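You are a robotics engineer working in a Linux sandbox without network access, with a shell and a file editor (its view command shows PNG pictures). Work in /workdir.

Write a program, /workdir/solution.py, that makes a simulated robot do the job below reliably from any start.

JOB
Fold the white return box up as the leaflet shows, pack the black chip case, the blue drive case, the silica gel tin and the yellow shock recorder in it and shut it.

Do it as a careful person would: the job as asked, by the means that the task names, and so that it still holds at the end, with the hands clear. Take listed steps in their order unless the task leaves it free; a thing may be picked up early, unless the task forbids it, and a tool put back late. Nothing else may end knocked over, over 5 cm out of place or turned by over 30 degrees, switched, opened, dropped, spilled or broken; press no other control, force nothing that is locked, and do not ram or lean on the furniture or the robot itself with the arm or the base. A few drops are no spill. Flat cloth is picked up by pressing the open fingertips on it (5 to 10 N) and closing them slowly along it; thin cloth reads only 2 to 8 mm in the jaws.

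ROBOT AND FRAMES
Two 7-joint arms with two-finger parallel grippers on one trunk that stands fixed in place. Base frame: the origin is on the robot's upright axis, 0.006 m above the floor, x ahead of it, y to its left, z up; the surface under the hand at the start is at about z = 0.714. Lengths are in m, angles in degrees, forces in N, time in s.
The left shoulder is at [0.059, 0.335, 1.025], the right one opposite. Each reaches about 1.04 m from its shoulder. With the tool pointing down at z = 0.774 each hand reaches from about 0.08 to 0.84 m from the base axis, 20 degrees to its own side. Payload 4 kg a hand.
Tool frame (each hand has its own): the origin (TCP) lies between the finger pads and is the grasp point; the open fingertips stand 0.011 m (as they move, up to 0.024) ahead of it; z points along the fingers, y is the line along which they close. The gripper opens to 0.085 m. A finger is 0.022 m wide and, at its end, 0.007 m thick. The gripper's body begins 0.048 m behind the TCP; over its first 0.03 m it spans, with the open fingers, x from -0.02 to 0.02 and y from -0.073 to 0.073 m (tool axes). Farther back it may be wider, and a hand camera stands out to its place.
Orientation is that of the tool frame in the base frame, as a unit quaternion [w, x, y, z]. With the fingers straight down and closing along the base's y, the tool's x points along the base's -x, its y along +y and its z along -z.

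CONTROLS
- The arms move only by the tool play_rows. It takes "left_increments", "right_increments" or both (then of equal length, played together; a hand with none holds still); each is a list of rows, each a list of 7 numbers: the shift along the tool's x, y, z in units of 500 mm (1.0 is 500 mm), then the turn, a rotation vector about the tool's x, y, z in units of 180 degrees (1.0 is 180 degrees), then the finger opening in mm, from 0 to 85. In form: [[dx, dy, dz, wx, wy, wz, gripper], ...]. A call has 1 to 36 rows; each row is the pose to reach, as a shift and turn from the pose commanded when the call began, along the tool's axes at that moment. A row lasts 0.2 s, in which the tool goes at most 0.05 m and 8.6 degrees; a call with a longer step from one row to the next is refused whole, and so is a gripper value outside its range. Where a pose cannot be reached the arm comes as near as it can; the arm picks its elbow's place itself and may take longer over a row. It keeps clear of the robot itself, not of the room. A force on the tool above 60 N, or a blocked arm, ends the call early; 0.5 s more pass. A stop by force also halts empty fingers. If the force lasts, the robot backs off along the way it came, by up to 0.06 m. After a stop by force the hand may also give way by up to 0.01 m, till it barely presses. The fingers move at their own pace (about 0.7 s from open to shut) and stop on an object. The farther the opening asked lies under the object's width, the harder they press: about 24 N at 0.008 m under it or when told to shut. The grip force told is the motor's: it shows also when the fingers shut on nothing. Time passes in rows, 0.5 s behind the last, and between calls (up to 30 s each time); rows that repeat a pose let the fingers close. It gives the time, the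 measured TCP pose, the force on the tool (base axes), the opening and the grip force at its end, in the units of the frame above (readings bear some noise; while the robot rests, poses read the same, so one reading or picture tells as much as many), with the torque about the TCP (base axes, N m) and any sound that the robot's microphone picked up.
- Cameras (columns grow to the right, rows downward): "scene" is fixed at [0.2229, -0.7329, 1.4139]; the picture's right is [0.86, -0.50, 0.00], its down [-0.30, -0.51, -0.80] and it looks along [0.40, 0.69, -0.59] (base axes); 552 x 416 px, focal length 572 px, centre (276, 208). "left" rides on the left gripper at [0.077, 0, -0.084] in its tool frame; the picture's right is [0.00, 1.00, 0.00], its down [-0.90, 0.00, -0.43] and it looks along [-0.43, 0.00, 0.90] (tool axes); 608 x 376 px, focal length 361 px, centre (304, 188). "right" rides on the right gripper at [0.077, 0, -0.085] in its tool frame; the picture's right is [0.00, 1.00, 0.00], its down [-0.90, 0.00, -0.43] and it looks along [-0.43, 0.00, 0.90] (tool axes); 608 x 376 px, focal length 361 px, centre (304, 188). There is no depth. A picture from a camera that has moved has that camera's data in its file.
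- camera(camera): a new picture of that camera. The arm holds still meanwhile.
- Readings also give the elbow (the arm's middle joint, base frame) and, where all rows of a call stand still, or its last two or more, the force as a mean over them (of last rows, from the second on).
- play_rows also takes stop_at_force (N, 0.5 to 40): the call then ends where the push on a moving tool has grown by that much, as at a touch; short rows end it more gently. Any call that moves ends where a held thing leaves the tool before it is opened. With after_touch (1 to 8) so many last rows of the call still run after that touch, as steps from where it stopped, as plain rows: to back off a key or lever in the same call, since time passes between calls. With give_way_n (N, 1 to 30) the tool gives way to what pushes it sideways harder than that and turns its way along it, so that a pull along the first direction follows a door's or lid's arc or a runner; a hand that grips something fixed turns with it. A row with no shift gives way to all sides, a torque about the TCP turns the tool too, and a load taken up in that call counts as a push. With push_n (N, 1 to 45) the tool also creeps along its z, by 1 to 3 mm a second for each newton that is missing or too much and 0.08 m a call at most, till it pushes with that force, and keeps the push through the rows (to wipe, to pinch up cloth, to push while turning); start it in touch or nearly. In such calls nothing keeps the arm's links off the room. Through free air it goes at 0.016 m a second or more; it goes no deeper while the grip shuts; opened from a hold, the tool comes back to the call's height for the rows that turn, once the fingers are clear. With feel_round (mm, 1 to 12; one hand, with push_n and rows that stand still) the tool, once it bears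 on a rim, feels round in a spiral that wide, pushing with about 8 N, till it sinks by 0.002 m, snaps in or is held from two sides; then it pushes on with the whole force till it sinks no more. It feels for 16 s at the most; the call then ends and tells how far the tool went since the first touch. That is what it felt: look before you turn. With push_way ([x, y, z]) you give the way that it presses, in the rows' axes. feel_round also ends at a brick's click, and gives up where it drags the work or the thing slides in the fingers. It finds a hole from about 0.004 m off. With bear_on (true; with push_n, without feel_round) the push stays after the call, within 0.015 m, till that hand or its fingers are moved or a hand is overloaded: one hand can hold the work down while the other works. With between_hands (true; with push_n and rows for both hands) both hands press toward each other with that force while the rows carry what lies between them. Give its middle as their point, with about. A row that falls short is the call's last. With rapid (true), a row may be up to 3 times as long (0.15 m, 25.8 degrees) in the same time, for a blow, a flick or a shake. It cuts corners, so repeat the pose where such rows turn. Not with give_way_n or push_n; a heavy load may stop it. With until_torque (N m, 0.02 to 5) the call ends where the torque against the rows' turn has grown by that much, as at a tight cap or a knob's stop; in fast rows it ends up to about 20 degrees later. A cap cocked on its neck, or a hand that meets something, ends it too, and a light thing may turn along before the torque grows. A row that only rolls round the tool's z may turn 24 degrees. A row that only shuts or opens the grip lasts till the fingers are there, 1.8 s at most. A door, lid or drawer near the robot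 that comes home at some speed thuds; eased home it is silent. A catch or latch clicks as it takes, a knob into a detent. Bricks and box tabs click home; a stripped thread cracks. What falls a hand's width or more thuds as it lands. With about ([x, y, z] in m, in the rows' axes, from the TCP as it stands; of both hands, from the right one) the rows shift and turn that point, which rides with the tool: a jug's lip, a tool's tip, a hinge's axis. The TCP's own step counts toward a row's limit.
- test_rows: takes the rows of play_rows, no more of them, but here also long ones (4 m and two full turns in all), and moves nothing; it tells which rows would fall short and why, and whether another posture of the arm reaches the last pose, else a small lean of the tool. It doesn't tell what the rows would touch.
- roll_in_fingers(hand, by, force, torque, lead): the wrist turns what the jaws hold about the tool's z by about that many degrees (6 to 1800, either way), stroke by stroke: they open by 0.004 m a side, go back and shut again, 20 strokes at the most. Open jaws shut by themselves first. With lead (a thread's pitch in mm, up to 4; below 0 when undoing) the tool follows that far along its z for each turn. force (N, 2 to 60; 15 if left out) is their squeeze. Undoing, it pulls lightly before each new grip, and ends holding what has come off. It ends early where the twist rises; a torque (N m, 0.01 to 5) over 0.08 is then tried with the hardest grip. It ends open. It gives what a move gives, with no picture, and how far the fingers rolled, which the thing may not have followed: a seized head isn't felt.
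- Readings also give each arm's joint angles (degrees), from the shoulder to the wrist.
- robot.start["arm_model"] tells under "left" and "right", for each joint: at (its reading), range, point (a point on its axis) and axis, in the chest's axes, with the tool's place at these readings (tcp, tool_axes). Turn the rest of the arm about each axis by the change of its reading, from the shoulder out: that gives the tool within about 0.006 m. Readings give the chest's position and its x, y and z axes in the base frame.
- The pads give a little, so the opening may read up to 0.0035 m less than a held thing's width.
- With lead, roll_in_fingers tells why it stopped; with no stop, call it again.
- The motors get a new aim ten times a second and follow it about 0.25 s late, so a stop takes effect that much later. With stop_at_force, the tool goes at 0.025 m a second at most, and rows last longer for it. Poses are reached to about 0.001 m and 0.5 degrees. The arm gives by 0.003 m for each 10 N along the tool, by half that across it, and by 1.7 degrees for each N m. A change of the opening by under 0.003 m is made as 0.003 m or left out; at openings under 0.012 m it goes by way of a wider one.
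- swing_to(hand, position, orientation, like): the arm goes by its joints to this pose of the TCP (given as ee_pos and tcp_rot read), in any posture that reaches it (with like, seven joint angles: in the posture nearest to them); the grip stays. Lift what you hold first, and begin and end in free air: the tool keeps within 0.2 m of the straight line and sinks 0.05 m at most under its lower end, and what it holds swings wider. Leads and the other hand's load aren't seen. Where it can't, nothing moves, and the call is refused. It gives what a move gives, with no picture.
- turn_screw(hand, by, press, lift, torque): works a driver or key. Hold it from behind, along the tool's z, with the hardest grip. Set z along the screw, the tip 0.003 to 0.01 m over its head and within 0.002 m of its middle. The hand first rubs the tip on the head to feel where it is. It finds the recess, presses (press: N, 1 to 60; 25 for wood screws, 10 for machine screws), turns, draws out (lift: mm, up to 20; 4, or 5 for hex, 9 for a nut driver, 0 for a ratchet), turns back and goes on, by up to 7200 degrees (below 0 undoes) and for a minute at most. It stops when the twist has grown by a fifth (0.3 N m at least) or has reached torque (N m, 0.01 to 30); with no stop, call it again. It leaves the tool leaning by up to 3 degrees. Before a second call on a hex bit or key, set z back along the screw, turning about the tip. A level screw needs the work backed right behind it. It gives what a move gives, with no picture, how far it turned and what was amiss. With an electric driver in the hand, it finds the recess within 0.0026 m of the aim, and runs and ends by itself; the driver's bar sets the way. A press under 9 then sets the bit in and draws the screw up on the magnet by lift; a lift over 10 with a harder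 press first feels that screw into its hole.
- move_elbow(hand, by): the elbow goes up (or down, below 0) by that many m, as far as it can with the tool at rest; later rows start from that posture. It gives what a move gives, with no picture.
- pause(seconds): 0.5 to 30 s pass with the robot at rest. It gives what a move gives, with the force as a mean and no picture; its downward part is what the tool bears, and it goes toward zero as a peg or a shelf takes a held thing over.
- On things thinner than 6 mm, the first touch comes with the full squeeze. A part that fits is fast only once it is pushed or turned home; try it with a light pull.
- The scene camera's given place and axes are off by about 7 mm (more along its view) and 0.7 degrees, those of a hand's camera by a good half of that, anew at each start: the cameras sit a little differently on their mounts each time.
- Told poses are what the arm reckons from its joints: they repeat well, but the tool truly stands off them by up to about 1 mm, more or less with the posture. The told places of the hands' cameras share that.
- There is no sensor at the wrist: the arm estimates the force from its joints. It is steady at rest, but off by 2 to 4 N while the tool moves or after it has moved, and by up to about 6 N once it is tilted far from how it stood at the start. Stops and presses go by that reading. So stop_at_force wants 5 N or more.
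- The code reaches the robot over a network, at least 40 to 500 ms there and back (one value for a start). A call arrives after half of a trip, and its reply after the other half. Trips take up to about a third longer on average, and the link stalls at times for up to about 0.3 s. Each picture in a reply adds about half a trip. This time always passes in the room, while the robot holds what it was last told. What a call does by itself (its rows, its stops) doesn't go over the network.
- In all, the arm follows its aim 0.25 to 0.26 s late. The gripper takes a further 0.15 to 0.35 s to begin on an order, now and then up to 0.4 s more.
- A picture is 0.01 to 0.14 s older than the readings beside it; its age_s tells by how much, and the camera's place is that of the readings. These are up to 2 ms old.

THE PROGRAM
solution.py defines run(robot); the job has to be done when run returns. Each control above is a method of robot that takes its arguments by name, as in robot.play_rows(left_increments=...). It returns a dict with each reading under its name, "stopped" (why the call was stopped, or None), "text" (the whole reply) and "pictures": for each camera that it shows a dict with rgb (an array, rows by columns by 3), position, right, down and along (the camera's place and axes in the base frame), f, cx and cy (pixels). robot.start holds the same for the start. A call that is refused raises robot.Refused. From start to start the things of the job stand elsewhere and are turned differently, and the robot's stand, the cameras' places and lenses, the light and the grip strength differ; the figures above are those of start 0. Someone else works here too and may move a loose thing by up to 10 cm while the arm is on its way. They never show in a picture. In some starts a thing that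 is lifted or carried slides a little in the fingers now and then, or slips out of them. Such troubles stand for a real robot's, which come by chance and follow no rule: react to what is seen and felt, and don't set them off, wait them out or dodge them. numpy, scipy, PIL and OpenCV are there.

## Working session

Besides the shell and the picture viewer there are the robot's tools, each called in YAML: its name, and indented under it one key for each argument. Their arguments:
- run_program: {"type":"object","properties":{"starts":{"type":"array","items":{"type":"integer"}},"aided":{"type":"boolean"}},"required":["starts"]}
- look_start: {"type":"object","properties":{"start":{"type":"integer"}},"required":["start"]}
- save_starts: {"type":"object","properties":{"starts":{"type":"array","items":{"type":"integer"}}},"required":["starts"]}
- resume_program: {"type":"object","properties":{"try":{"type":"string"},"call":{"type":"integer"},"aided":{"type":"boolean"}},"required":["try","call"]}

Start 0 reads:
t: 0.0
left_ee_pos: [0.5095, 0.1897, 1.0477]
left_tcp_rot: [0.0, 0.0, 1.0, 0.0]
left_wrist_force: [0.0, 0.0, 0.0]
left_torque: [0.0, 0.0, 0.0]
left_gripper_width: 0.0852
left_finger_force: 0.2
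left_joint angles: [-9.2, 28.5, -43.9, 76.7, 19.5, 82.3, 146.3]
left_elbow: [0.2529, 0.368, 1.3968]
right_ee_pos: [0.5041, -0.2032, 1.0373]
right_tcp_rot: [0.001, 0.001, 1.0, 0.0]
right_wrist_force: [0.0, 0.0, 0.0]
right_torque: [0.0, 0.0, 0.0]
right_gripper_width: 0.0852
right_finger_force: 0.1
right_joint angles: [-18.3, 32.5, -58.8, 79.8, 27.6, 82.8, 140.2]
right_elbow: [0.2669, -0.4081, 1.383]
chest position: [-0.0001, 0.0002, 1.0247]
chest axes: [[1.0, -0.0002, 0.0], [0.0002, 1.0, 0.0], [0.0, 0.0, 1.0]]
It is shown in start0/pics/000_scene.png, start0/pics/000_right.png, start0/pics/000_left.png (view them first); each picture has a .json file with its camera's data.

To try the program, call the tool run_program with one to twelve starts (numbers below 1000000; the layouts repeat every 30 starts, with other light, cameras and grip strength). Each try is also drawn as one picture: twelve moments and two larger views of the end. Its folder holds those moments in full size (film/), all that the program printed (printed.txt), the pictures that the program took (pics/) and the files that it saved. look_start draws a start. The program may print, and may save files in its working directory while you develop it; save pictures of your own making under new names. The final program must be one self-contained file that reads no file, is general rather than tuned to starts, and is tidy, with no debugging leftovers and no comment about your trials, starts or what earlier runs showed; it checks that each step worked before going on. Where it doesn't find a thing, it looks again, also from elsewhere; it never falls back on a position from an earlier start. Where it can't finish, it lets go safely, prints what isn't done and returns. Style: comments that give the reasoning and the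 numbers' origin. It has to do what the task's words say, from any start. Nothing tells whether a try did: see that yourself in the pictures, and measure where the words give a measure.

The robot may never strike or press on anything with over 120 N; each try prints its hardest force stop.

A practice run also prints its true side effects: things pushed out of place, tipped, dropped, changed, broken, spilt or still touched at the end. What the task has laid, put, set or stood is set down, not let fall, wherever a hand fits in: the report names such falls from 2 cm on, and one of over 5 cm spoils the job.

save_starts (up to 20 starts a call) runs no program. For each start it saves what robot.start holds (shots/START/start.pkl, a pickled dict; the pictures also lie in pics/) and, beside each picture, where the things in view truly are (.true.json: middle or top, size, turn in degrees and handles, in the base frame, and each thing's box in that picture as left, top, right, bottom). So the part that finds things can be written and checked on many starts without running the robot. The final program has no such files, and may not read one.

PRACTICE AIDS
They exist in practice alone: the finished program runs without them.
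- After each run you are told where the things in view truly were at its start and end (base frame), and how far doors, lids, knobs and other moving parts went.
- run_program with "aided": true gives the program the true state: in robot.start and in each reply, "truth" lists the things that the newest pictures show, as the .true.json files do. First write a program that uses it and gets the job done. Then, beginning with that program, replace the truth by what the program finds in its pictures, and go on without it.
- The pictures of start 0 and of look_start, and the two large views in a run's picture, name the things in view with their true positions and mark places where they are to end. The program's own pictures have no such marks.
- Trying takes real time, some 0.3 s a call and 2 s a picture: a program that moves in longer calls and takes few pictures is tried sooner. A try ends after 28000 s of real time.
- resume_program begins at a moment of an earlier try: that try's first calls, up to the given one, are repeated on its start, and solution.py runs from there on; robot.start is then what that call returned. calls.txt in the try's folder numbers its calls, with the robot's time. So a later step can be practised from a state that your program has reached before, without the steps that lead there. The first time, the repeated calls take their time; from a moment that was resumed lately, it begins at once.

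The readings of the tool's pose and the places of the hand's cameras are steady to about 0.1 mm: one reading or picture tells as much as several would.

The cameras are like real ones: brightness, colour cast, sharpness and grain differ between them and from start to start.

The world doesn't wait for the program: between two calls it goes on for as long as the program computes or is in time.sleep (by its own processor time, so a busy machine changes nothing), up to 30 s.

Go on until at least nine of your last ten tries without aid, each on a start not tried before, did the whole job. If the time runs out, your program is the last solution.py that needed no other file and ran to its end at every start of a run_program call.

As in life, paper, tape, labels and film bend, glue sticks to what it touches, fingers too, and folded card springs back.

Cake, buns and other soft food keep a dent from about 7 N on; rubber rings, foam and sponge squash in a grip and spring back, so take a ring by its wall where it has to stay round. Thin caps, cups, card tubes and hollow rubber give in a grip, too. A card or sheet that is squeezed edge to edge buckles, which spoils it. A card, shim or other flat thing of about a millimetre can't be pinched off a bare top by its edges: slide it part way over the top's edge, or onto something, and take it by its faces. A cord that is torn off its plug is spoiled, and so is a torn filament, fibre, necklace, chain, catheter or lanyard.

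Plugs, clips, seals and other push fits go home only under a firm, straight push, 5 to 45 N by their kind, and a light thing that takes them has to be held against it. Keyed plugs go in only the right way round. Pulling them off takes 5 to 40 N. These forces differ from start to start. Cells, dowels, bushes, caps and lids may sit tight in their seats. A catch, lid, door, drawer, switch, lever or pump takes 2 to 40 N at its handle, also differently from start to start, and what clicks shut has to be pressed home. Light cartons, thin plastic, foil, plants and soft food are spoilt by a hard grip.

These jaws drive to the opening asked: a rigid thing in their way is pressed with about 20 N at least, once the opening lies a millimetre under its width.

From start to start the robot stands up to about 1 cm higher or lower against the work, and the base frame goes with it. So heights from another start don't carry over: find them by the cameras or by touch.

```bash
cd /workdir; ls -laR . | head -50; cat start0/pics/*.json; nproc; free -g; python3 -V
```

```text
.:
total 16
drwxr-xr-x  4 agent agent 4096 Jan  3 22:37 .
drwxr-xr-x 22 root  root  4096 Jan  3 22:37 ..
drwxr-xr-x  2 agent agent 4096 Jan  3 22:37 pics
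drwxr-xr-x  3 agent agent 4096 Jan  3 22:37 start0

./pics:
total 8
drwxr-xr-x 2 agent agent 4096 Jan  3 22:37 .
drwxr-xr-x 4 agent agent 4096 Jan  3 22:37 ..

./start0:
total 12
drwxr-xr-x 3 agent agent 4096 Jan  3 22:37 .
drwxr-xr-x 4 agent agent 4096 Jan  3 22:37 ..
drwxr-xr-x 2 agent agent 4096 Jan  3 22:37 pics

./start0/pics:
total 1016
drwxr-xr-x 2 agent agent   4096 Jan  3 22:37 .
drwxr-xr-x 3 agent agent   4096 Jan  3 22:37 ..
-rw-r--r-- 1 agent agent    189 Jan  1  1970 000_left.json
-rw-r--r-- 1 agent agent 313199 Jan  1  1970 000_left.png
-rw-r--r-- 1 agent agent    195 Jan  1  1970 000_right.json
-rw-r--r-- 1 agent agent 341910 Jan  1  1970 000_right.png
-rw-r--r-- 1 agent agent    198 Jan  1  1970 000_scene.json
-rw-r--r-- 1 agent agent 358831 Jan  1  1970 000_scene.png
{"position": [0.4321, 0.1897, 1.1329], "right": [-0.001, 1.0, 0.0], "down": [0.902, 0.0009, 0.4317], "along": [0.4317, 0.0005, -0.902], "f": 361.0, "cx": 304.0, "cy": 188.0, "age_s": 0.028}{"position": [0.4254, -0.2029, 1.1223], "right": [0.0003, 1.0, 0.001], "down": [0.9016, -0.0007, 0.4326], "along": [0.4326, 0.0008, -0.9016], "f": 361.0, "cx": 304.0, "cy": 188.0, "age_s": 0.042}{"position": [0.2229, -0.7329, 1.4139], "right": [0.8645, -0.5027, 0.0], "down": [-0.299, -0.5143, -0.8038], "along": [0.4041, 0.6949, -0.5949], "f": 571.5, "cx": 276.0, "cy": 208.0, "age_s": 0.045}2
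               total        used        free      shared  buff/cache   available
Mem:               3           0           3           0           0           3
Swap:              0           0           0
Python 3.13.15
```

View /workdir/start0/pics/000_scene.png

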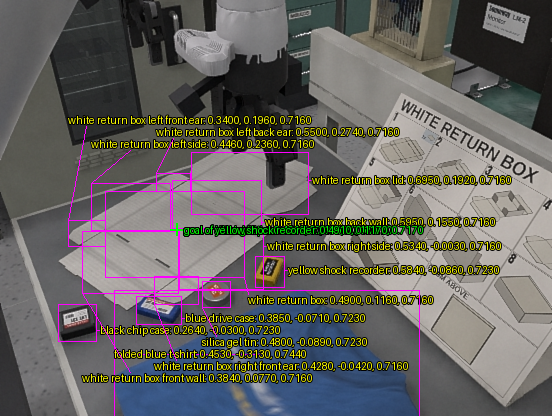

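View /workdir/start0/pics/000_right.png

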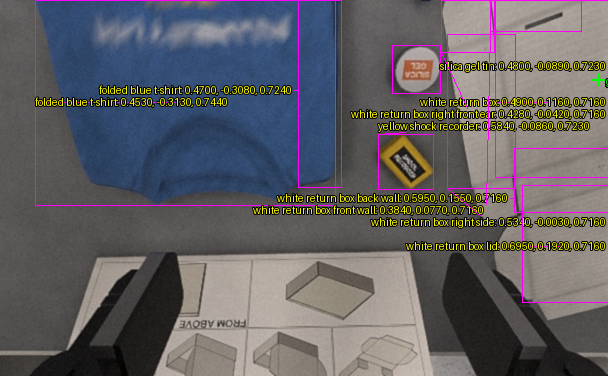

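View /workdir/start0/pics/000_left.png

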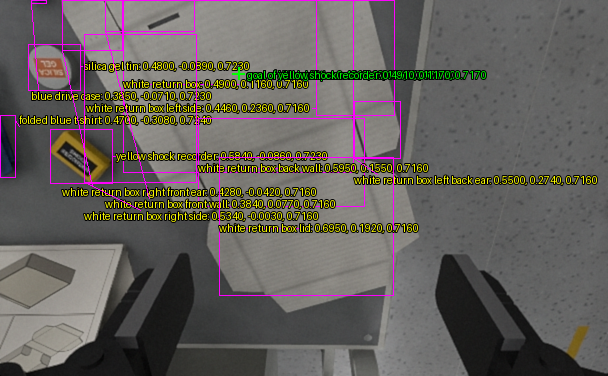

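save_starts:
  starts: [0,1,2,3,4,5,6,7,8,9,10,11,12,13,14,15,16,17,18,19]

```text
shots/0: start.pkl, pics/000_scene.true.json, pics/000_right.true.json, pics/000_left.true.json
shots/1: start.pkl, pics/000_scene.true.json, pics/000_right.true.json, pics/000_left.true.json
shots/2: start.pkl, pics/000_scene.true.json, pics/000_right.true.json, pics/000_left.true.json
shots/3: start.pkl, pics/000_scene.true.json, pics/000_right.true.json, pics/000_left.true.json
shots/4: start.pkl, pics/000_scene.true.json, pics/000_right.true.json, pics/000_left.true.json
shots/5: start.pkl, pics/000_scene.true.json, pics/000_right.true.json, pics/000_left.true.json
shots/6: start.pkl, pics/000_scene.true.json, pics/000_right.true.json, pics/000_left.true.json
shots/7: start.pkl, pics/000_scene.true.json, pics/000_right.true.json, pics/000_left.true.json
shots/8: start.pkl, pics/000_scene.true.json, pics/000_right.true.json, pics/000_left.true.json
shots/9: start.pkl, pics/000_scene.true.json, pics/000_right.true.json, pics/000_left.true.json
shots/10: start.pkl, pics/000_scene.true.json, pics/000_right.true.json, pics/000_left.true.json
shots/11: start.pkl, pics/000_scene.true.json, pics/000_right.true.json, pics/000_left.true.json
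shots/12: start.pkl, pics/000_scene.true.json, pics/000_right.true.json, pics/000_left.true.json
shots/13: start.pkl, pics/000_scene.true.json, pics/000_right.true.json, pics/000_left.true.json
shots/14: start.pkl, pics/000_scene.true.json, pics/000_right.true.json, pics/000_left.true.json
shots/15: start.pkl, pics/000_scene.true.json, pics/000_right.true.json, pics/000_left.true.json
shots/16: start.pkl, pics/000_scene.true.json, pics/000_right.true.json, pics/000_left.true.json
shots/17: start.pkl, pics/000_scene.true.json, pics/000_right.true.json, pics/000_left.true.json
shots/18: start.pkl, pics/000_scene.true.json, pics/000_right.true.json, pics/000_left.true.json
shots/19: start.pkl, pics/000_scene.true.json, pics/000_right.true.json, pics/000_left.true.json
```

save_starts:
  starts: [20,21,22,23,24,25,26,27,28,29]

```text
shots/20: start.pkl, pics/000_scene.true.json, pics/000_right.true.json, pics/000_left.true.json
shots/21: start.pkl, pics/000_scene.true.json, pics/000_right.true.json, pics/000_left.true.json
shots/22: start.pkl, pics/000_scene.true.json, pics/000_right.true.json, pics/000_left.true.json
shots/23: start.pkl, pics/000_scene.true.json, pics/000_right.true.json, pics/000_left.true.json
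shots/24: start.pkl, pics/000_scene.true.json, pics/000_right.true.json, pics/000_left.true.json
shots/25: start.pkl, pics/000_scene.true.json, pics/000_right.true.json, pics/000_left.true.json
shots/26: start.pkl, pics/000_scene.true.json, pics/000_right.true.json, pics/000_left.true.json
shots/27: start.pkl, pics/000_scene.true.json, pics/000_right.true.json, pics/000_left.true.json
shots/28: start.pkl, pics/000_scene.true.json, pics/000_right.true.json, pics/000_left.true.json
shots/29: start.pkl, pics/000_scene.true.json, pics/000_right.true.json, pics/000_left.true.json
```

```bash
cd /workdir; ls -R shots/0; cat shots/0/pics/000_scene.true.json; python3 -c "
import pickle
s=pickle.load(open('shots/0/start.pkl','rb'))
for k,v in s.items():
    if k!='pictures': print(k,v)
"
```

```text
shots/0:
pics
start.pkl

shots/0/pics:
000_left.json
000_left.png
000_left.true.json
000_right.json
000_right.png
000_right.true.json
000_scene.json
000_scene.png
000_scene.true.json
{"time_s": 0.0, "things": [{"name": "white return box", "centre": [0.49, 0.116, 0.716], "size": [0.203, 0.173, 0.003], "yaw": -70.0, "tilt": 0, "foot_top_z": [0.714, 0.717], "box": [105, 191, 244, 277]}, {"name": "black chip case", "centre": [0.264, -0.03, 0.723], "size": [0.051, 0.051, 0.017], "yaw": 170.0, "tilt": 0, "foot_top_z": [0.714, 0.731], "box": [58, 304, 96, 341]}, {"name": "white return box inside", "top": [0.491, 0.117, 0.717], "size": [0.176, 0.136], "yaw": -70.0}, {"name": "blue drive case", "centre": [0.385, -0.071, 0.723], "size": [0.068, 0.032, 0.017], "yaw": -51.0, "tilt": 0, "foot_top_z": [0.714, 0.731], "box": [136, 296, 181, 324]}, {"name": "silica gel tin", "centre": [0.48, -0.089, 0.723], "size": [0.046, 0.045, 0.017], "yaw": -90.0, "tilt": 0, "foot_top_z": [0.714, 0.731], "box":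 [202, 281, 230, 307]}, {"name": "yellow shock recorder", "centre": [0.584, -0.086, 0.723], "size": [0.06, 0.036, 0.018], "yaw": 43.0, "tilt": 0, "foot_top_z": [0.714, 0.732], "box": [255, 256, 284, 287]}, {"name": "folded blue t-shirt", "centre": [0.453, -0.313, 0.744], "size": [0.286, 0.372, 0.02], "yaw": -89.0, "tilt": 0, "foot_top_z": [0.734, 0.754], "box": [114, 290, 419, 416]}, {"name": "folded blue t-shirt", "centre": [0.47, -0.308, 0.724], "size": [0.286, 0.372, 0.02], "yaw": -92.0, "tilt": 0, "foot_top_z": [0.711, 0.736]}, {"name": "white return box left side", "centre": [0.446, 0.236, 0.716], "moves": "turns", "axis": [0.94, 0.35, 0.0], "pivot": [0.454, 0.212, 0.716], "now": 0.0, "shut_open": [90.0, 0.0], "box": [91, 183, 170, 230]}, {"name": "white return box back wall", "centre": [0.595, 0.155, 0.716], "moves": "turns", "axis": [0.35, -0.94, 0.0], "pivot": [0.571, 0.146, 0.716], "now": -0.0, "shut_open": [90.0, 0.0], "box": [172, 180, 261, 228]}, {"name": "white return box left back ear", "centre": [0.55, 0.274, 0.716], "handles": [[0.575, 0.272, 0.716]], "moves": "turns", "axis": [0.35, -0.94, 0.0], "pivot": [0.523, 0.265, 0.716], "now": 0.0, "shut_open": [90.0, 0.0], "box": [156, 173, 190, 191]}, {"name": "white return box right front ear", "centre": [0.428, -0.042, 0.716], "handles": [[0.405, -0.046, 0.716]], "moves": "turns", "axis": [-0.35, 0.94, 0.0], "pivot": [0.456, -0.032, 0.716], "now": -0.0, "shut_open": [90.0, 0.0], "box": [154, 276, 198, 304]}, {"name": "white return box front wall", "centre": [0.384, 0.077, 0.716], "moves": "turns", "axis": [-0.35, 0.94, 0.0], "pivot": [0.408, 0.086, 0.716], "now": -0.0, "shut_open": [90.0, 0.0], "box": [82, 231, 178, 293]}, {"name": "white return box left front ear", "centre": [0.34, 0.196, 0.716], "handles": [[0.322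, 0.179, 0.716]], "moves": "turns", "axis": [-0.35, 0.94, 0.0], "pivot": [0.367, 0.207, 0.716], "now": -0.0, "shut_open": [90.0, 0.0], "box": [68, 220, 105, 246]}, {"name": "white return box right side", "centre": [0.534, -0.003, 0.716], "moves": "turns", "axis": [-0.94, -0.35, 0.0], "pivot": [0.525, 0.021, 0.716], "now": 0.0, "shut_open": [90.0, 0.0], "box": [179, 229, 263, 289]}, {"name": "white return box lid", "centre": [0.695, 0.192, 0.716], "moves": "turns", "axis": [0.35, -0.94, 0.0], "pivot": [0.619, 0.164, 0.716], "now": 0.0, "shut_open": [90.0, 0.0], "box": [191, 152, 308, 214]}]}stopped None
text t: 0.0
left_ee_pos: [0.5095, 0.1897, 1.0477]
left_tcp_rot: [0.0, 0.0, 1.0, 0.0]
left_wrist_force: [0.0, 0.0, 0.0]
left_torque: [0.0, 0.0, 0.0]
left_gripper_width: 0.0852
left_finger_force: 0.2
left_joint angles: [-9.2, 28.5, -43.9, 76.7, 19.5, 82.3, 146.3]
left_elbow: [0.2529, 0.368, 1.3968]
right_ee_pos: [0.5041, -0.2032, 1.0373]
right_tcp_rot: [0.001, 0.001, 1.0, 0.0]
right_wrist_force: [0.0, 0.0, 0.0]
right_torque: [0.0, 0.0, 0.0]
right_gripper_width: 0.0852
right_finger_force: 0.1
right_joint angles: [-18.3, 32.5, -58.8, 79.8, 27.6, 82.8, 140.2]
right_elbow: [0.2669, -0.4081, 1.383]
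chest position: [-0.0001, 0.0002, 1.0247]
chest axes: [[1.0, -0.0002, 0.0], [0.0002, 1.0, 0.0], [0.0, 0.0, 1.0]]
t 0.0
left_ee_pos [0.5095, 0.1897, 1.0477]
left_tcp_rot [0.0, 0.0, 1.0, 0.0]
left_wrist_force [0.0, 0.0, 0.0]
left_torque [0.0, 0.0, 0.0]
left_gripper_width 0.0852
left_finger_force 0.2
left_joint angles [-9.2, 28.5, -43.9, 76.7, 19.5, 82.3, 146.3]
left_elbow [0.2529, 0.368, 1.3968]
right_ee_pos [0.5041, -0.2032, 1.0373]
right_tcp_rot [0.001, 0.001, 1.0, 0.0]
right_wrist_force [0.0, 0.0, 0.0]
right_torque [0.0, 0.0, 0.0]
right_gripper_width 0.0852
right_finger_force 0.1
right_joint angles [-18.3, 32.5, -58.8, 79.8, 27.6, 82.8, 140.2]
right_elbow [0.2669, -0.4081, 1.383]
chest position [-0.0001, 0.0002, 1.0247]
chest axes [[1.0, -0.0002, 0.0], [0.0002, 1.0, 0.0], [0.0, 0.0, 1.0]]
arm_model {'left': {'at': [-9.17, 28.51, -43.88, 76.67, 19.49, 82.33, 146.27], 'range': [[-175.0, 175.0], [-126.0, 126.0], [-175.0, 175.0], [2.0, 145.0], [-175.0, 175.0], [-117.0, 117.0], [-175.0, 175.0]], 'point': [[0.06, 0.33, -0.1284], [0.0591, 0.3353, 0.0], [0.1573, 0.3576, 0.1849], [0.2533, 0.3685, 0.3718], [0.4221, 0.2487, 0.3464], [0.5093, 0.1903, 0.3324], [0.5094, 0.19, 0.1649]], 'axis': [[0.0, 0.0, -1.0], [-0.1594, 0.9872, 0.0], [0.4713, 0.0761, 0.8787], [0.4863, 0.8087, -0.3309], [0.8246, -0.55, -0.1323], [0.5549, 0.8319, -0.0002], [0.0008, -0.0008, -1.0]], 'slides': [False, False, False, False, False, False, False], 'tcp': [0.5095, 0.1899, 0.0229], 'tool_axes': [[-1.0, -0.0005, -0.0008], [-0.0005, 1.0, -0.0008], [0.0008, -0.0008, -1.0]]}, 'right': {'at': [-18.31, 32.47, -58.84, 79.77, 27.63, 82.81, 140.19], 'range': [[-175.0, 175.0], [-126.0, 126.0], [-175.0, 175.0], [2.0, 145.0], [-175.0, 175.0], [-117.0, 117.0], [-175.0, 175.0]], 'point': [[0.06, -0.33, -0.1284], [0.0583,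 -0.3351, 0.0], [0.1635, -0.3766, 0.1775], [0.2674, -0.4075, 0.3579], [0.4231, -0.2707, 0.3351], [0.5038, -0.2033, 0.322], [0.504, -0.2032, 0.1545]], 'axis': [[0.0, 0.0, 1.0], [0.3141, 0.9494, 0.0], [-0.5096, 0.1686, -0.8437], [-0.5229, 0.7181, 0.4593], [-0.7629, -0.6346, 0.1236], [-0.6396, 0.7687, -0.001], [-0.0018, -0.0002, 1.0]], 'slides': [False, False, False, False, False, False, False], 'tcp': [0.5043, -0.2031, 0.0125], 'tool_axes': [[-1.0, 0.0008, -0.0018], [0.0008, 1.0, 0.0002], [0.0018, 0.0002, -1.0]]}}
```

```bash
cd /workdir; mkdir -p tmp; python3 -c "
from PIL import Image
import json
im=Image.new('RGB',(552*3,416*3))
for i in range(9):
    im.paste(Image.open(f'shots/{i}/pics/000_scene.png'),(552*(i%3),416*(i//3)))
im.save('tmp/m.png')
Image.open('shots/0/pics/000_scene.png').resize((1656,1248),Image.LANCZOS).save('tmp/s0.png')
for i in range(30):
    th={}
    for c in ['scene','left','right']:
        for t in json.load(open(f'shots/{i}/pics/000_{c}.true.json'))['things']:
            th[t['name']]=t
    print(i)
    for n,t in th.items():
        if 'moves' not in t: print('   ',n,t.get('centre',t.get('top')),t.get('size'),t.get('yaw'))
" | head -120
```

```text
0
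    white return box [0.49, 0.116, 0.716] [0.203, 0.173, 0.003] -70.0
    black chip case [0.264, -0.03, 0.723] [0.051, 0.051, 0.017] 170.0
    white return box inside [0.491, 0.117, 0.717] [0.176, 0.136] -70.0
    blue drive case [0.385, -0.071, 0.723] [0.068, 0.032, 0.017] -51.0
    silica gel tin [0.48, -0.089, 0.723] [0.046, 0.045, 0.017] -90.0
    yellow shock recorder [0.584, -0.086, 0.723] [0.06, 0.036, 0.018] 43.0
    folded blue t-shirt [0.47, -0.308, 0.724] [0.286, 0.372, 0.02] -92.0
1
    white return box [0.486, 0.1, 0.73] [0.203, 0.173, 0.003] -76.0
    black chip case [0.339, -0.102, 0.737] [0.051, 0.051, 0.017] 12.0
    white return box inside [0.488, 0.1, 0.732] [0.176, 0.136] -76.0
    blue drive case [0.448, -0.104, 0.737] [0.068, 0.032, 0.017] -80.0
    silica gel tin [0.687, -0.011, 0.737] [0.046, 0.045, 0.017] 63.0
    yellow shock recorder [0.613, -0.062, 0.738] [0.06, 0.036, 0.018] -71.0
    folded blue t-shirt [0.56, -0.306, 0.758] [0.286, 0.372, 0.02] -74.0
2
    white return box [0.455, 0.093, 0.725] [0.203, 0.173, 0.003] -108.0
    black chip case [0.319, -0.086, 0.732] [0.051, 0.051, 0.017] 50.0
    white return box inside [0.457, 0.093, 0.726] [0.176, 0.136] -108.0
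    blue drive case [0.407, -0.105, 0.732] [0.068, 0.032, 0.017] 33.0
    silica gel tin [0.521, -0.13, 0.732] [0.046, 0.045, 0.017] -87.0
    yellow shock recorder [0.585, -0.141, 0.732] [0.06, 0.036, 0.018] -95.0
    folded blue t-shirt [0.454, -0.34, 0.733] [0.286, 0.372, 0.02] -101.0
3
    white return box [0.45, 0.243, 0.726] [0.203, 0.173, 0.003] -100.0
    black chip case [0.288, -0.021, 0.733] [0.051, 0.051, 0.017] 115.0
    white return box inside [0.452, 0.243, 0.727] [0.176, 0.136] -100.0
    blue drive case [0.377, 0.02, 0.733] [0.068, 0.032, 0.017] 119.0
    silica gel tin [0.462, 0.034, 0.733] [0.046, 0.045, 0.017] -180.0
    yellow shock recorder [0.628, 0.002, 0.733] [0.06, 0.036, 0.018] -127.0
    folded blue t-shirt [0.479, -0.232, 0.733] [0.286, 0.372, 0.02] -88.0
4
    white return box [0.531, 0.104, 0.713] [0.203, 0.173, 0.003] -95.0
    black chip case [0.387, -0.111, 0.72] [0.051, 0.051, 0.017] -48.0
    white return box inside [0.533, 0.104, 0.714] [0.176, 0.136] -95.0
    blue drive case [0.495, -0.119, 0.72] [0.068, 0.032, 0.017] 122.0
    silica gel tin [0.649, -0.119, 0.72] [0.046, 0.045, 0.017] -147.0
    yellow shock recorder [0.732, -0.121, 0.72] [0.06, 0.036, 0.018] 87.0
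    folded blue t-shirt [0.518, -0.37, 0.72] [0.286, 0.372, 0.02] -95.0
5
    white return box [0.5, 0.042, 0.715] [0.203, 0.173, 0.003] -35.0
    black chip case [0.585, -0.192, 0.722] [0.051, 0.051, 0.017] -80.0
    white return box inside [0.501, 0.044, 0.716] [0.176, 0.136] -35.0
    blue drive case [0.666, -0.093, 0.722] [0.068, 0.032, 0.017] -62.0
    silica gel tin [0.781, -0.054, 0.722] [0.046, 0.045, 0.017] -138.0
    yellow shock recorder [0.785, 0.101, 0.722] [0.06, 0.036, 0.018] 10.0
6
    white return box [0.568, 0.093, 0.724] [0.203, 0.173, 0.003] -99.0
    black chip case [0.329, -0.013, 0.731] [0.051, 0.051, 0.017] -84.0
    white return box inside [0.57, 0.092, 0.726] [0.176, 0.136] -99.0
    blue drive case [0.664, -0.119, 0.731] [0.068, 0.032, 0.017] 179.0
    silica gel tin [0.426, -0.119, 0.731] [0.046, 0.045, 0.017] -107.0
    yellow shock recorder [0.543, -0.117, 0.732] [0.06, 0.036, 0.018] 110.0
    folded blue t-shirt [0.484, -0.345, 0.732] [0.286, 0.372, 0.02] -99.0
    return box leaflet [0.822, -0.355, 0.856] [0.42, 0.193, 0.265] -101.0
7
    white return box [0.472, -0.026, 0.712] [0.203, 0.173, 0.003] -88.0
    black chip case [0.285, -0.227, 0.719] [0.051, 0.051, 0.017] 82.0
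    white return box inside [0.474, -0.026, 0.713] [0.176, 0.136] -88.0
    blue drive case [0.394, -0.236, 0.719] [0.068, 0.032, 0.017] -150.0
    silica gel tin [0.53, -0.228, 0.719] [0.046, 0.045, 0.017] -90.0
    yellow shock recorder [0.636, -0.23, 0.719] [0.06, 0.036, 0.018] 154.0
    folded blue t-shirt [0.464, -0.458, 0.719] [0.286, 0.372, 0.02] -95.0
    return box leaflet [0.807, -0.439, 0.843] [0.42, 0.193, 0.265] -96.0
8
    white return box [0.539, -0.033, 0.718] [0.203, 0.173, 0.003] -85.0
    black chip case [0.242, -0.051, 0.725] [0.051, 0.051, 0.017] -48.0
    white return box inside [0.54, -0.032, 0.72] [0.176, 0.136] -85.0
    blue drive case [0.336, -0.213, 0.725] [0.068, 0.032, 0.017] -149.0
    silica gel tin [0.5, -0.235, 0.725] [0.046, 0.045, 0.017] -80.0
    yellow shock recorder [0.595, -0.239, 0.726] [0.06, 0.036, 0.018] 13.0
    folded blue t-shirt [0.43, -0.447, 0.726] [0.286, 0.372, 0.02] -94.0
9
    white return box [0.556, 0.113, 0.718] [0.203, 0.173, 0.003] -92.0
    black chip case [0.338, -0.032, 0.725] [0.051, 0.051, 0.017] 54.0
    white return box inside [0.558, 0.113, 0.719] [0.176, 0.136] -92.0
    blue drive case [0.348, -0.108, 0.725] [0.068, 0.032, 0.017] -11.0
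    silica gel tin [0.461, -0.129, 0.725] [0.046, 0.045, 0.017] 47.0
    yellow shock recorder [0.649, -0.109, 0.725] [0.06, 0.036, 0.018] 167.0
    folded blue t-shirt [0.485, -0.351, 0.725] [0.286, 0.372, 0.02] -97.0
10
    white return box [0.543, 0.109, 0.721] [0.203, 0.173, 0.003] -101.0
    black chip case [0.374, -0.109, 0.728] [0.051, 0.051, 0.017] -97.0
    white return box inside [0.544, 0.109, 0.722] [0.176, 0.136] -101.0
    blue drive case [0.453, -0.127, 0.728] [0.068, 0.032, 0.017] -104.0
    silica gel tin [0.569, -0.141, 0.728] [0.046, 0.045, 0.017] -151.0
    yellow shock recorder [0.34, -0.02, 0.728] [0.06, 0.036, 0.018] 40.0
    folded blue t-shirt [0.475, -0.36, 0.729] [0.286, 0.372, 0.02] -106.0
11
    white return box [0.575, 0.105, 0.715] [0.203, 0.173, 0.003] -64.0
    black chip case [0.363, -0.136, 0.722] [0.051, 0.051, 0.017] 87.0
    white return box inside [0.577, 0.106, 0.716] [0.176, 0.136] -64.0
    blue drive case [0.374, -0.063, 0.722] [0.068, 0.032, 0.017] -150.0
    silica gel tin [0.616, -0.093, 0.722] [0.046, 0.045, 0.017] -57.0
    yellow shock recorder [0.734, -0.123, 0.722] [0.06, 0.036, 0.018] 150.0
    folded blue t-shirt [0.581, -0.35, 0.722] [0.286, 0.372, 0.02] -92.0
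12
    white return box [0.55, 0.095, 0.712] [0.203, 0.173, 0.003] -50.0
    black chip case [0.512, -0.158, 0.719] [0.051, 0.051, 0.017] -156.0
    white return box inside [0.551, 0.097, 0.713] [0.176, 0.136] -50.0
    blue drive case [0.582, -0.145, 0.719] [0.068, 0.032, 0.017] -79.0
    silica gel tin [0.705, -0.075, 0.719] [0.046, 0.045, 0.017] -40.0
    yellow shock recorder [0.833, -0.059, 0.719] [0.06, 0.036, 0.018] -167.0
    folded blue t-shirt [0.679, -0.349, 0.72] [0.286, 0.372, 0.02] -80.0
13
    white return box [0.502, -0.002, 0.712] [0.203, 0.173, 0.003] -29.0
    black chip case [0.652, -0.205, 0.719] [0.051, 0.051, 0.017] -30.0
    white return box inside [0.503, -0.001, 0.714] [0.176, 0.136] -29.0
    blue drive case [0.705, -0.131, 0.719] [0.068, 0.032, 0.017] -58.0
    silica gel tin [0.762, -0.054, 0.719] [0.046, 0.045, 0.017] -61.0
    yellow shock recorder [0.811, 0.036, 0.72] [0.06, 0.036, 0.018] -49.0
14
    white return box [0.39, 0.091, 0.726] [0.203, 0.173, 0.003] -100.0
    black chip case [0.361, -0.172, 0.733] [0.051, 0.051, 0.017] 110.0
    white return box inside [0.391, 0.091, 0.727] [0.176, 0.136] -100.0
    blue drive case [0.597, -0.115, 0.733] [0.068, 0.032, 0.017] 171.0
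    silica gel tin [0.699, -0.074, 0.733] [0.046, 0.045, 0.017] -60.0
    yellow shock recorder [0.474, -0.137, 0.733] [0.06, 0.036, 0.018] 74.0
    folded blue t-shirt [0.601, -0.344, 0.733] [0.286, 0.372, 0.02] -78.0Exception ignored on flushing sys.stdout:
BrokenPipeError: [Errno 32] Broken pipe
```

View /workdir/tmp/s0.png

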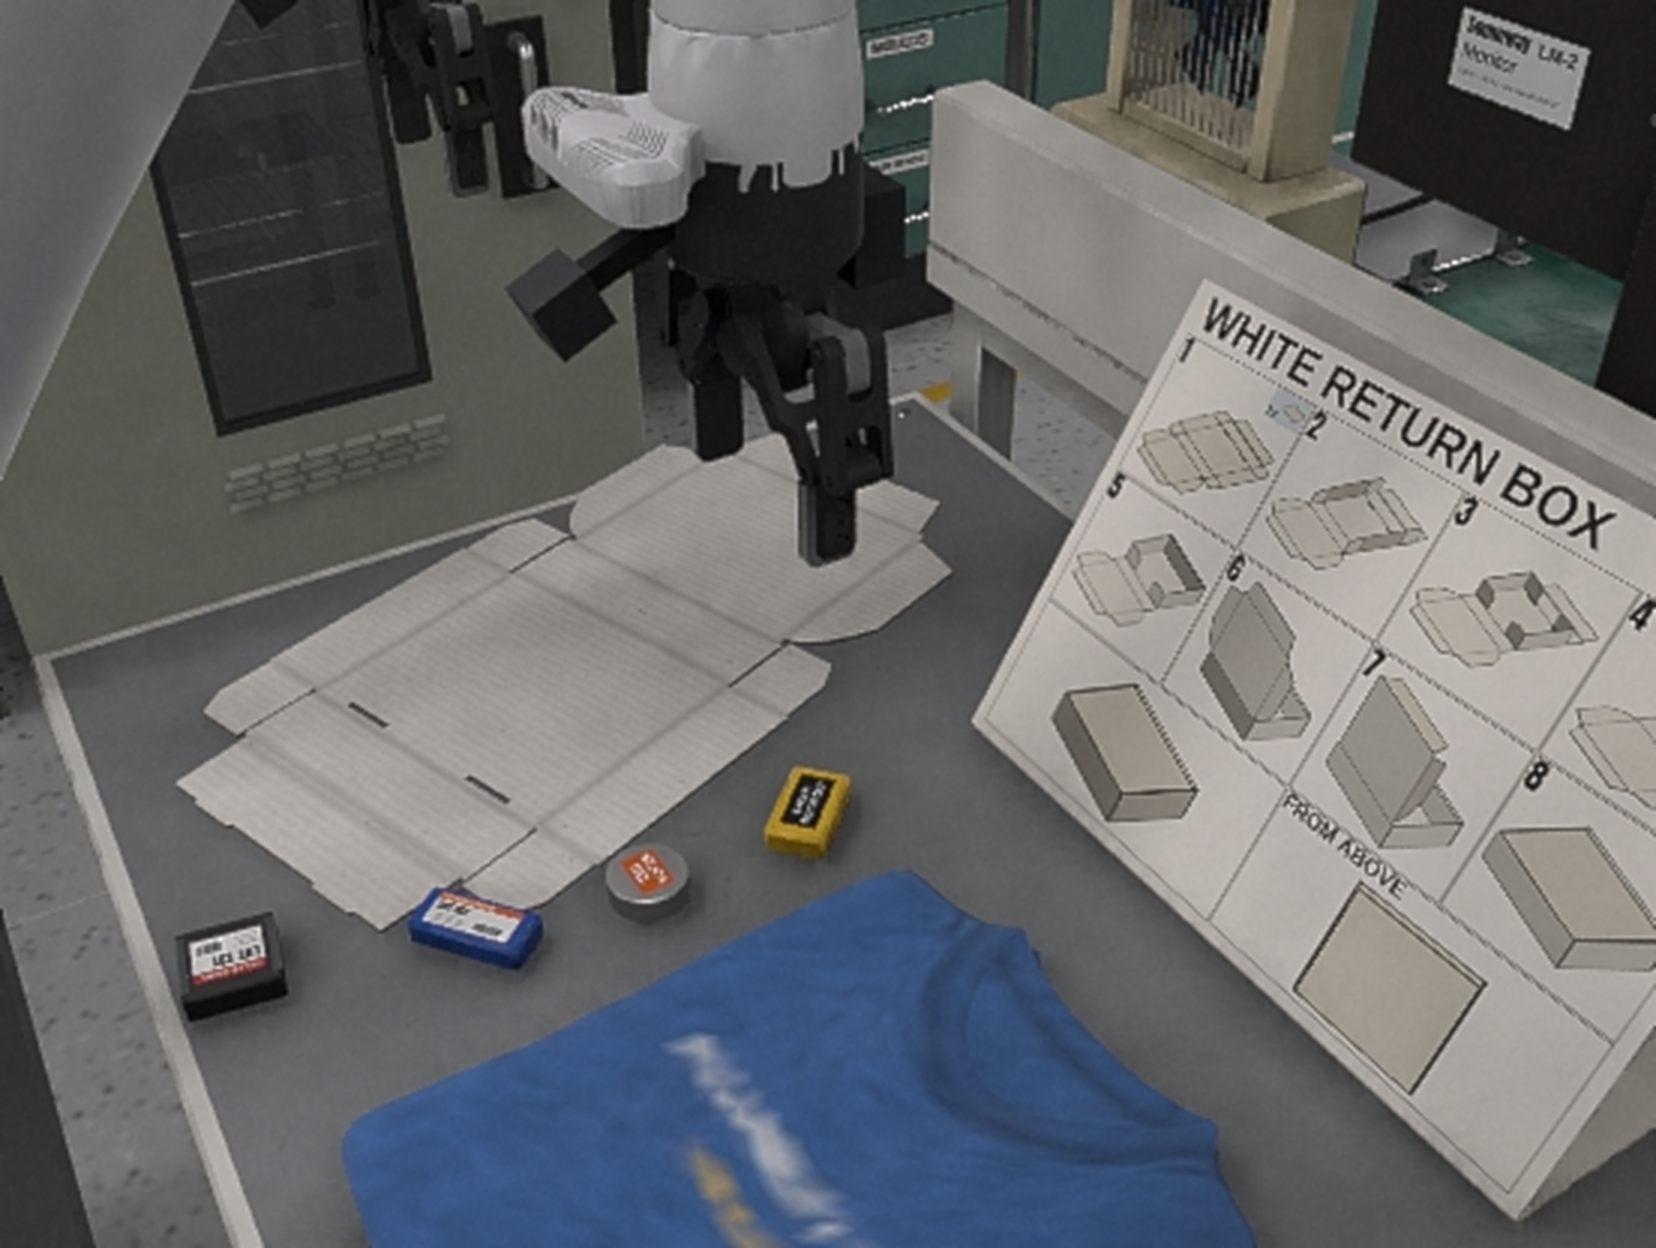

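View /workdir/tmp/m.png

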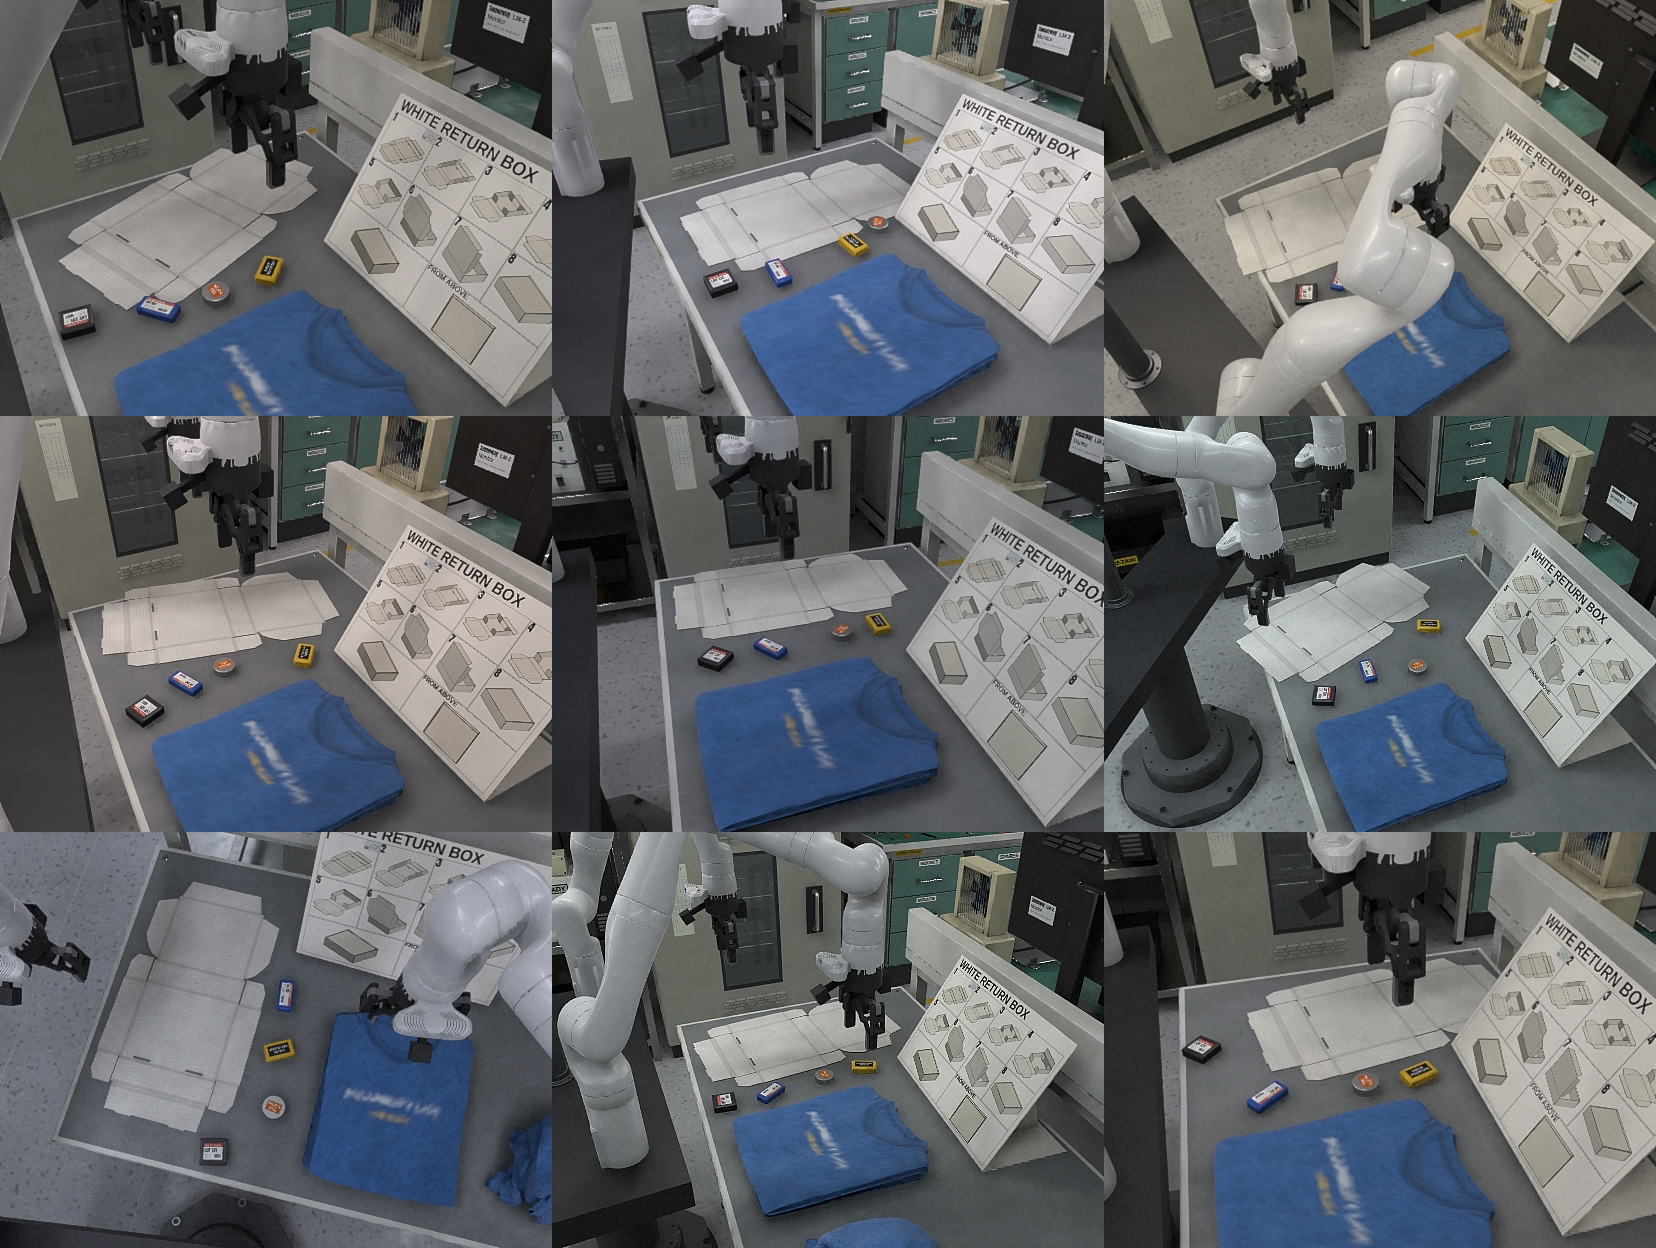

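```bash
cd /workdir; python3 -c "
from PIL import Image
import json,pickle
im=Image.new('RGB',(368*5,277*5))
for k,i in enumerate(range(9,30)):
    im.paste(Image.open(f'shots/{i}/pics/000_scene.png').resize((368,277),Image.LANCZOS),(368*(k%5),277*(k//5)))
im.save('tmp/m.png')
names=set()
for i in range(30):
    th={}
    for c in ['scene','left','right']:
        for t in json.load(open(f'shots/{i}/pics/000_{c}.true.json'))['things']:
            th[t['name']]=t; names.add(t['name'])
    t=th['white return box']
    s=pickle.load(open(f'shots/{i}/start.pkl','rb'))
    print(i,t['centre'],t['size'],t['yaw']+90,s['left_ee_pos'],s['right_ee_pos'],s['chest position'][2], th.get('return box leaflet',{}).get('centre'))
print(names)
"
```

```text
0 [0.49, 0.116, 0.716] [0.203, 0.173, 0.003] 20.0 [0.5095, 0.1897, 1.0477] [0.5041, -0.2032, 1.0373] 1.0247 None
1 [0.486, 0.1, 0.73] [0.203, 0.173, 0.003] 14.0 [0.5137, 0.1772, 1.0448] [0.4214, -0.1835, 1.0675] 1.0249 None
2 [0.455, 0.093, 0.725] [0.203, 0.173, 0.003] -18.0 [0.5114, 0.1838, 1.0119] [0.4673, -0.2772, 1.0631] 1.0247 None
3 [0.45, 0.243, 0.726] [0.203, 0.173, 0.003] -10.0 [0.5086, 0.3446, 0.9992] [0.449, -0.0997, 1.0639] 1.025 None
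4 [0.531, 0.104, 0.713] [0.203, 0.173, 0.003] -5.0 [0.4886, 0.2378, 1.0134] [0.5065, -0.1965, 0.9853] 1.0246 None
5 [0.5, 0.042, 0.715] [0.203, 0.173, 0.003] 55.0 [0.5174, 0.1653, 0.9852] [0.4992, -0.2144, 0.9947] 1.0248 None
6 [0.568, 0.093, 0.724] [0.203, 0.173, 0.003] -9.0 [0.5731, 0.2542, 0.9681] [0.5483, -0.3088, 0.9892] 1.0248 [0.822, -0.355, 0.856]
7 [0.472, -0.026, 0.712] [0.203, 0.173, 0.003] 2.0 [0.3759, -0.0073, 0.9824] [0.5232, -0.4252, 0.9532] 1.0247 [0.807, -0.439, 0.843]
8 [0.539, -0.033, 0.718] [0.203, 0.173, 0.003] 5.0 [0.5286, 0.1253, 0.9634] [0.473, -0.4117, 1.0543] 1.0248 None
9 [0.556, 0.113, 0.718] [0.203, 0.173, 0.003] -2.0 [0.491, 0.2333, 1.0388] [0.4991, -0.2157, 1.0194] 1.0246 None
10 [0.543, 0.109, 0.721] [0.203, 0.173, 0.003] -11.0 [0.4405, 0.1324, 1.0491] [0.4685, -0.2759, 1.0477] 1.0248 None
11 [0.575, 0.105, 0.715] [0.203, 0.173, 0.003] 26.0 [0.5039, 0.2045, 1.0198] [0.473, -0.2681, 1.0544] 1.0248 None
12 [0.55, 0.095, 0.712] [0.203, 0.173, 0.003] 40.0 [0.5372, 0.2314, 0.9684] [0.547, -0.2282, 0.9512] 1.0247 None
13 [0.502, -0.002, 0.712] [0.203, 0.173, 0.003] 61.0 [0.5265, 0.1334, 0.9531] [0.4725, -0.2698, 1.0259] 1.0248 None
14 [0.39, 0.091, 0.726] [0.203, 0.173, 0.003] -10.0 [0.5127, 0.1806, 1.0413] [0.5023, -0.2072, 0.9672] 1.0249 None
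15 [0.623, 0.098, 0.726] [0.203, 0.173, 0.003] 66.0 [0.4938, 0.2279, 1.0201] [0.4939, -0.2259, 1.0556] 1.0248 None
16 [0.498, 0.075, 0.731] [0.203, 0.173, 0.003] 21.0 [0.4933, 0.2278, 1.0578] [0.5124, -0.1803, 1.0431] 1.0247 None
17 [0.47, 0.129, 0.716] [0.203, 0.173, 0.003] 12.0 [0.5102, 0.1866, 0.9861] [0.5119, -0.1818, 1.027] 1.0249 None
18 [0.419, 0.103, 0.725] [0.203, 0.173, 0.003] 11.0 [0.5185, 0.162, 0.9585] [0.4912, -0.2309, 1.0001] 1.0249 None
19 [0.563, 0.111, 0.714] [0.203, 0.173, 0.003] 25.0 [0.5097, 0.1883, 0.972] [0.496, -0.2214, 1.0177] 1.0248 None
20 [0.566, 0.117, 0.728] [0.203, 0.173, 0.003] 39.0 [0.5129, 0.1785, 0.9788] [0.5201, -0.1558, 1.0087] 1.0249 None
21 [0.452, 0.122, 0.722] [0.203, 0.173, 0.003] 25.0 [0.5214, 0.1535, 1.0325] [0.5133, -0.1783, 1.0391] 1.0248 None
22 [0.4, 0.24, 0.714] [0.203, 0.173, 0.003] 24.0 [0.5441, 0.4611, 0.9623] [0.3736, -0.0455, 1.0303] 1.0248 None
23 [0.451, 0.092, 0.714] [0.203, 0.173, 0.003] 2.0 [0.5241, 0.1427, 1.0182] [0.4662, -0.28, 1.0515] 1.0249 None
24 [0.544, 0.075, 0.721] [0.203, 0.173, 0.003] 67.0 [0.4996, 0.2138, 1.0157] [0.4896, -0.2359, 1.0421] 1.0248 None
25 [0.47, 0.092, 0.712] [0.203, 0.173, 0.003] 25.0 [0.4308, 0.1602, 1.0524] [0.5774, -0.2443, 0.9638] 1.0249 None
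26 [0.409, 0.083, 0.722] [0.203, 0.173, 0.003] 17.0 [0.5753, 0.2492, 0.9544] [0.5612, -0.28, 0.9715] 1.0247 None
27 [0.543, 0.144, 0.725] [0.203, 0.173, 0.003] 33.0 [0.5085, 0.1923, 1.0156] [0.5474, -0.1974, 0.963] 1.0247 None
28 [0.506, 0.147, 0.722] [0.203, 0.173, 0.003] 15.0 [0.4299, 0.1607, 1.0558] [0.5175, -0.1663, 1.0007] 1.0248 None
29 [0.486, 0.04, 0.716] [0.203, 0.173, 0.003] 66.0 [0.5222, 0.1483, 1.029] [0.4989, -0.2149, 1.0507] 1.0249 None
{'folded blue t-shirt', 'white return box inner wall', 'white return box right back ear', 'silica gel tin', 'white return box back wall', 'white return box lid', 'white return box right front ear', 'black chip case', 'white return box right side', 'white return box right lid wing', 'white return box wall top', 'return box leaflet', 'white return box left back ear', 'blue drive case', 'white return box', 'white return box front wall', 'white return box left side', 'white return box inside', 'white return box left front ear', 'yellow shock recorder', 'white return box lid flap', 'white return box left lid wing'}
```

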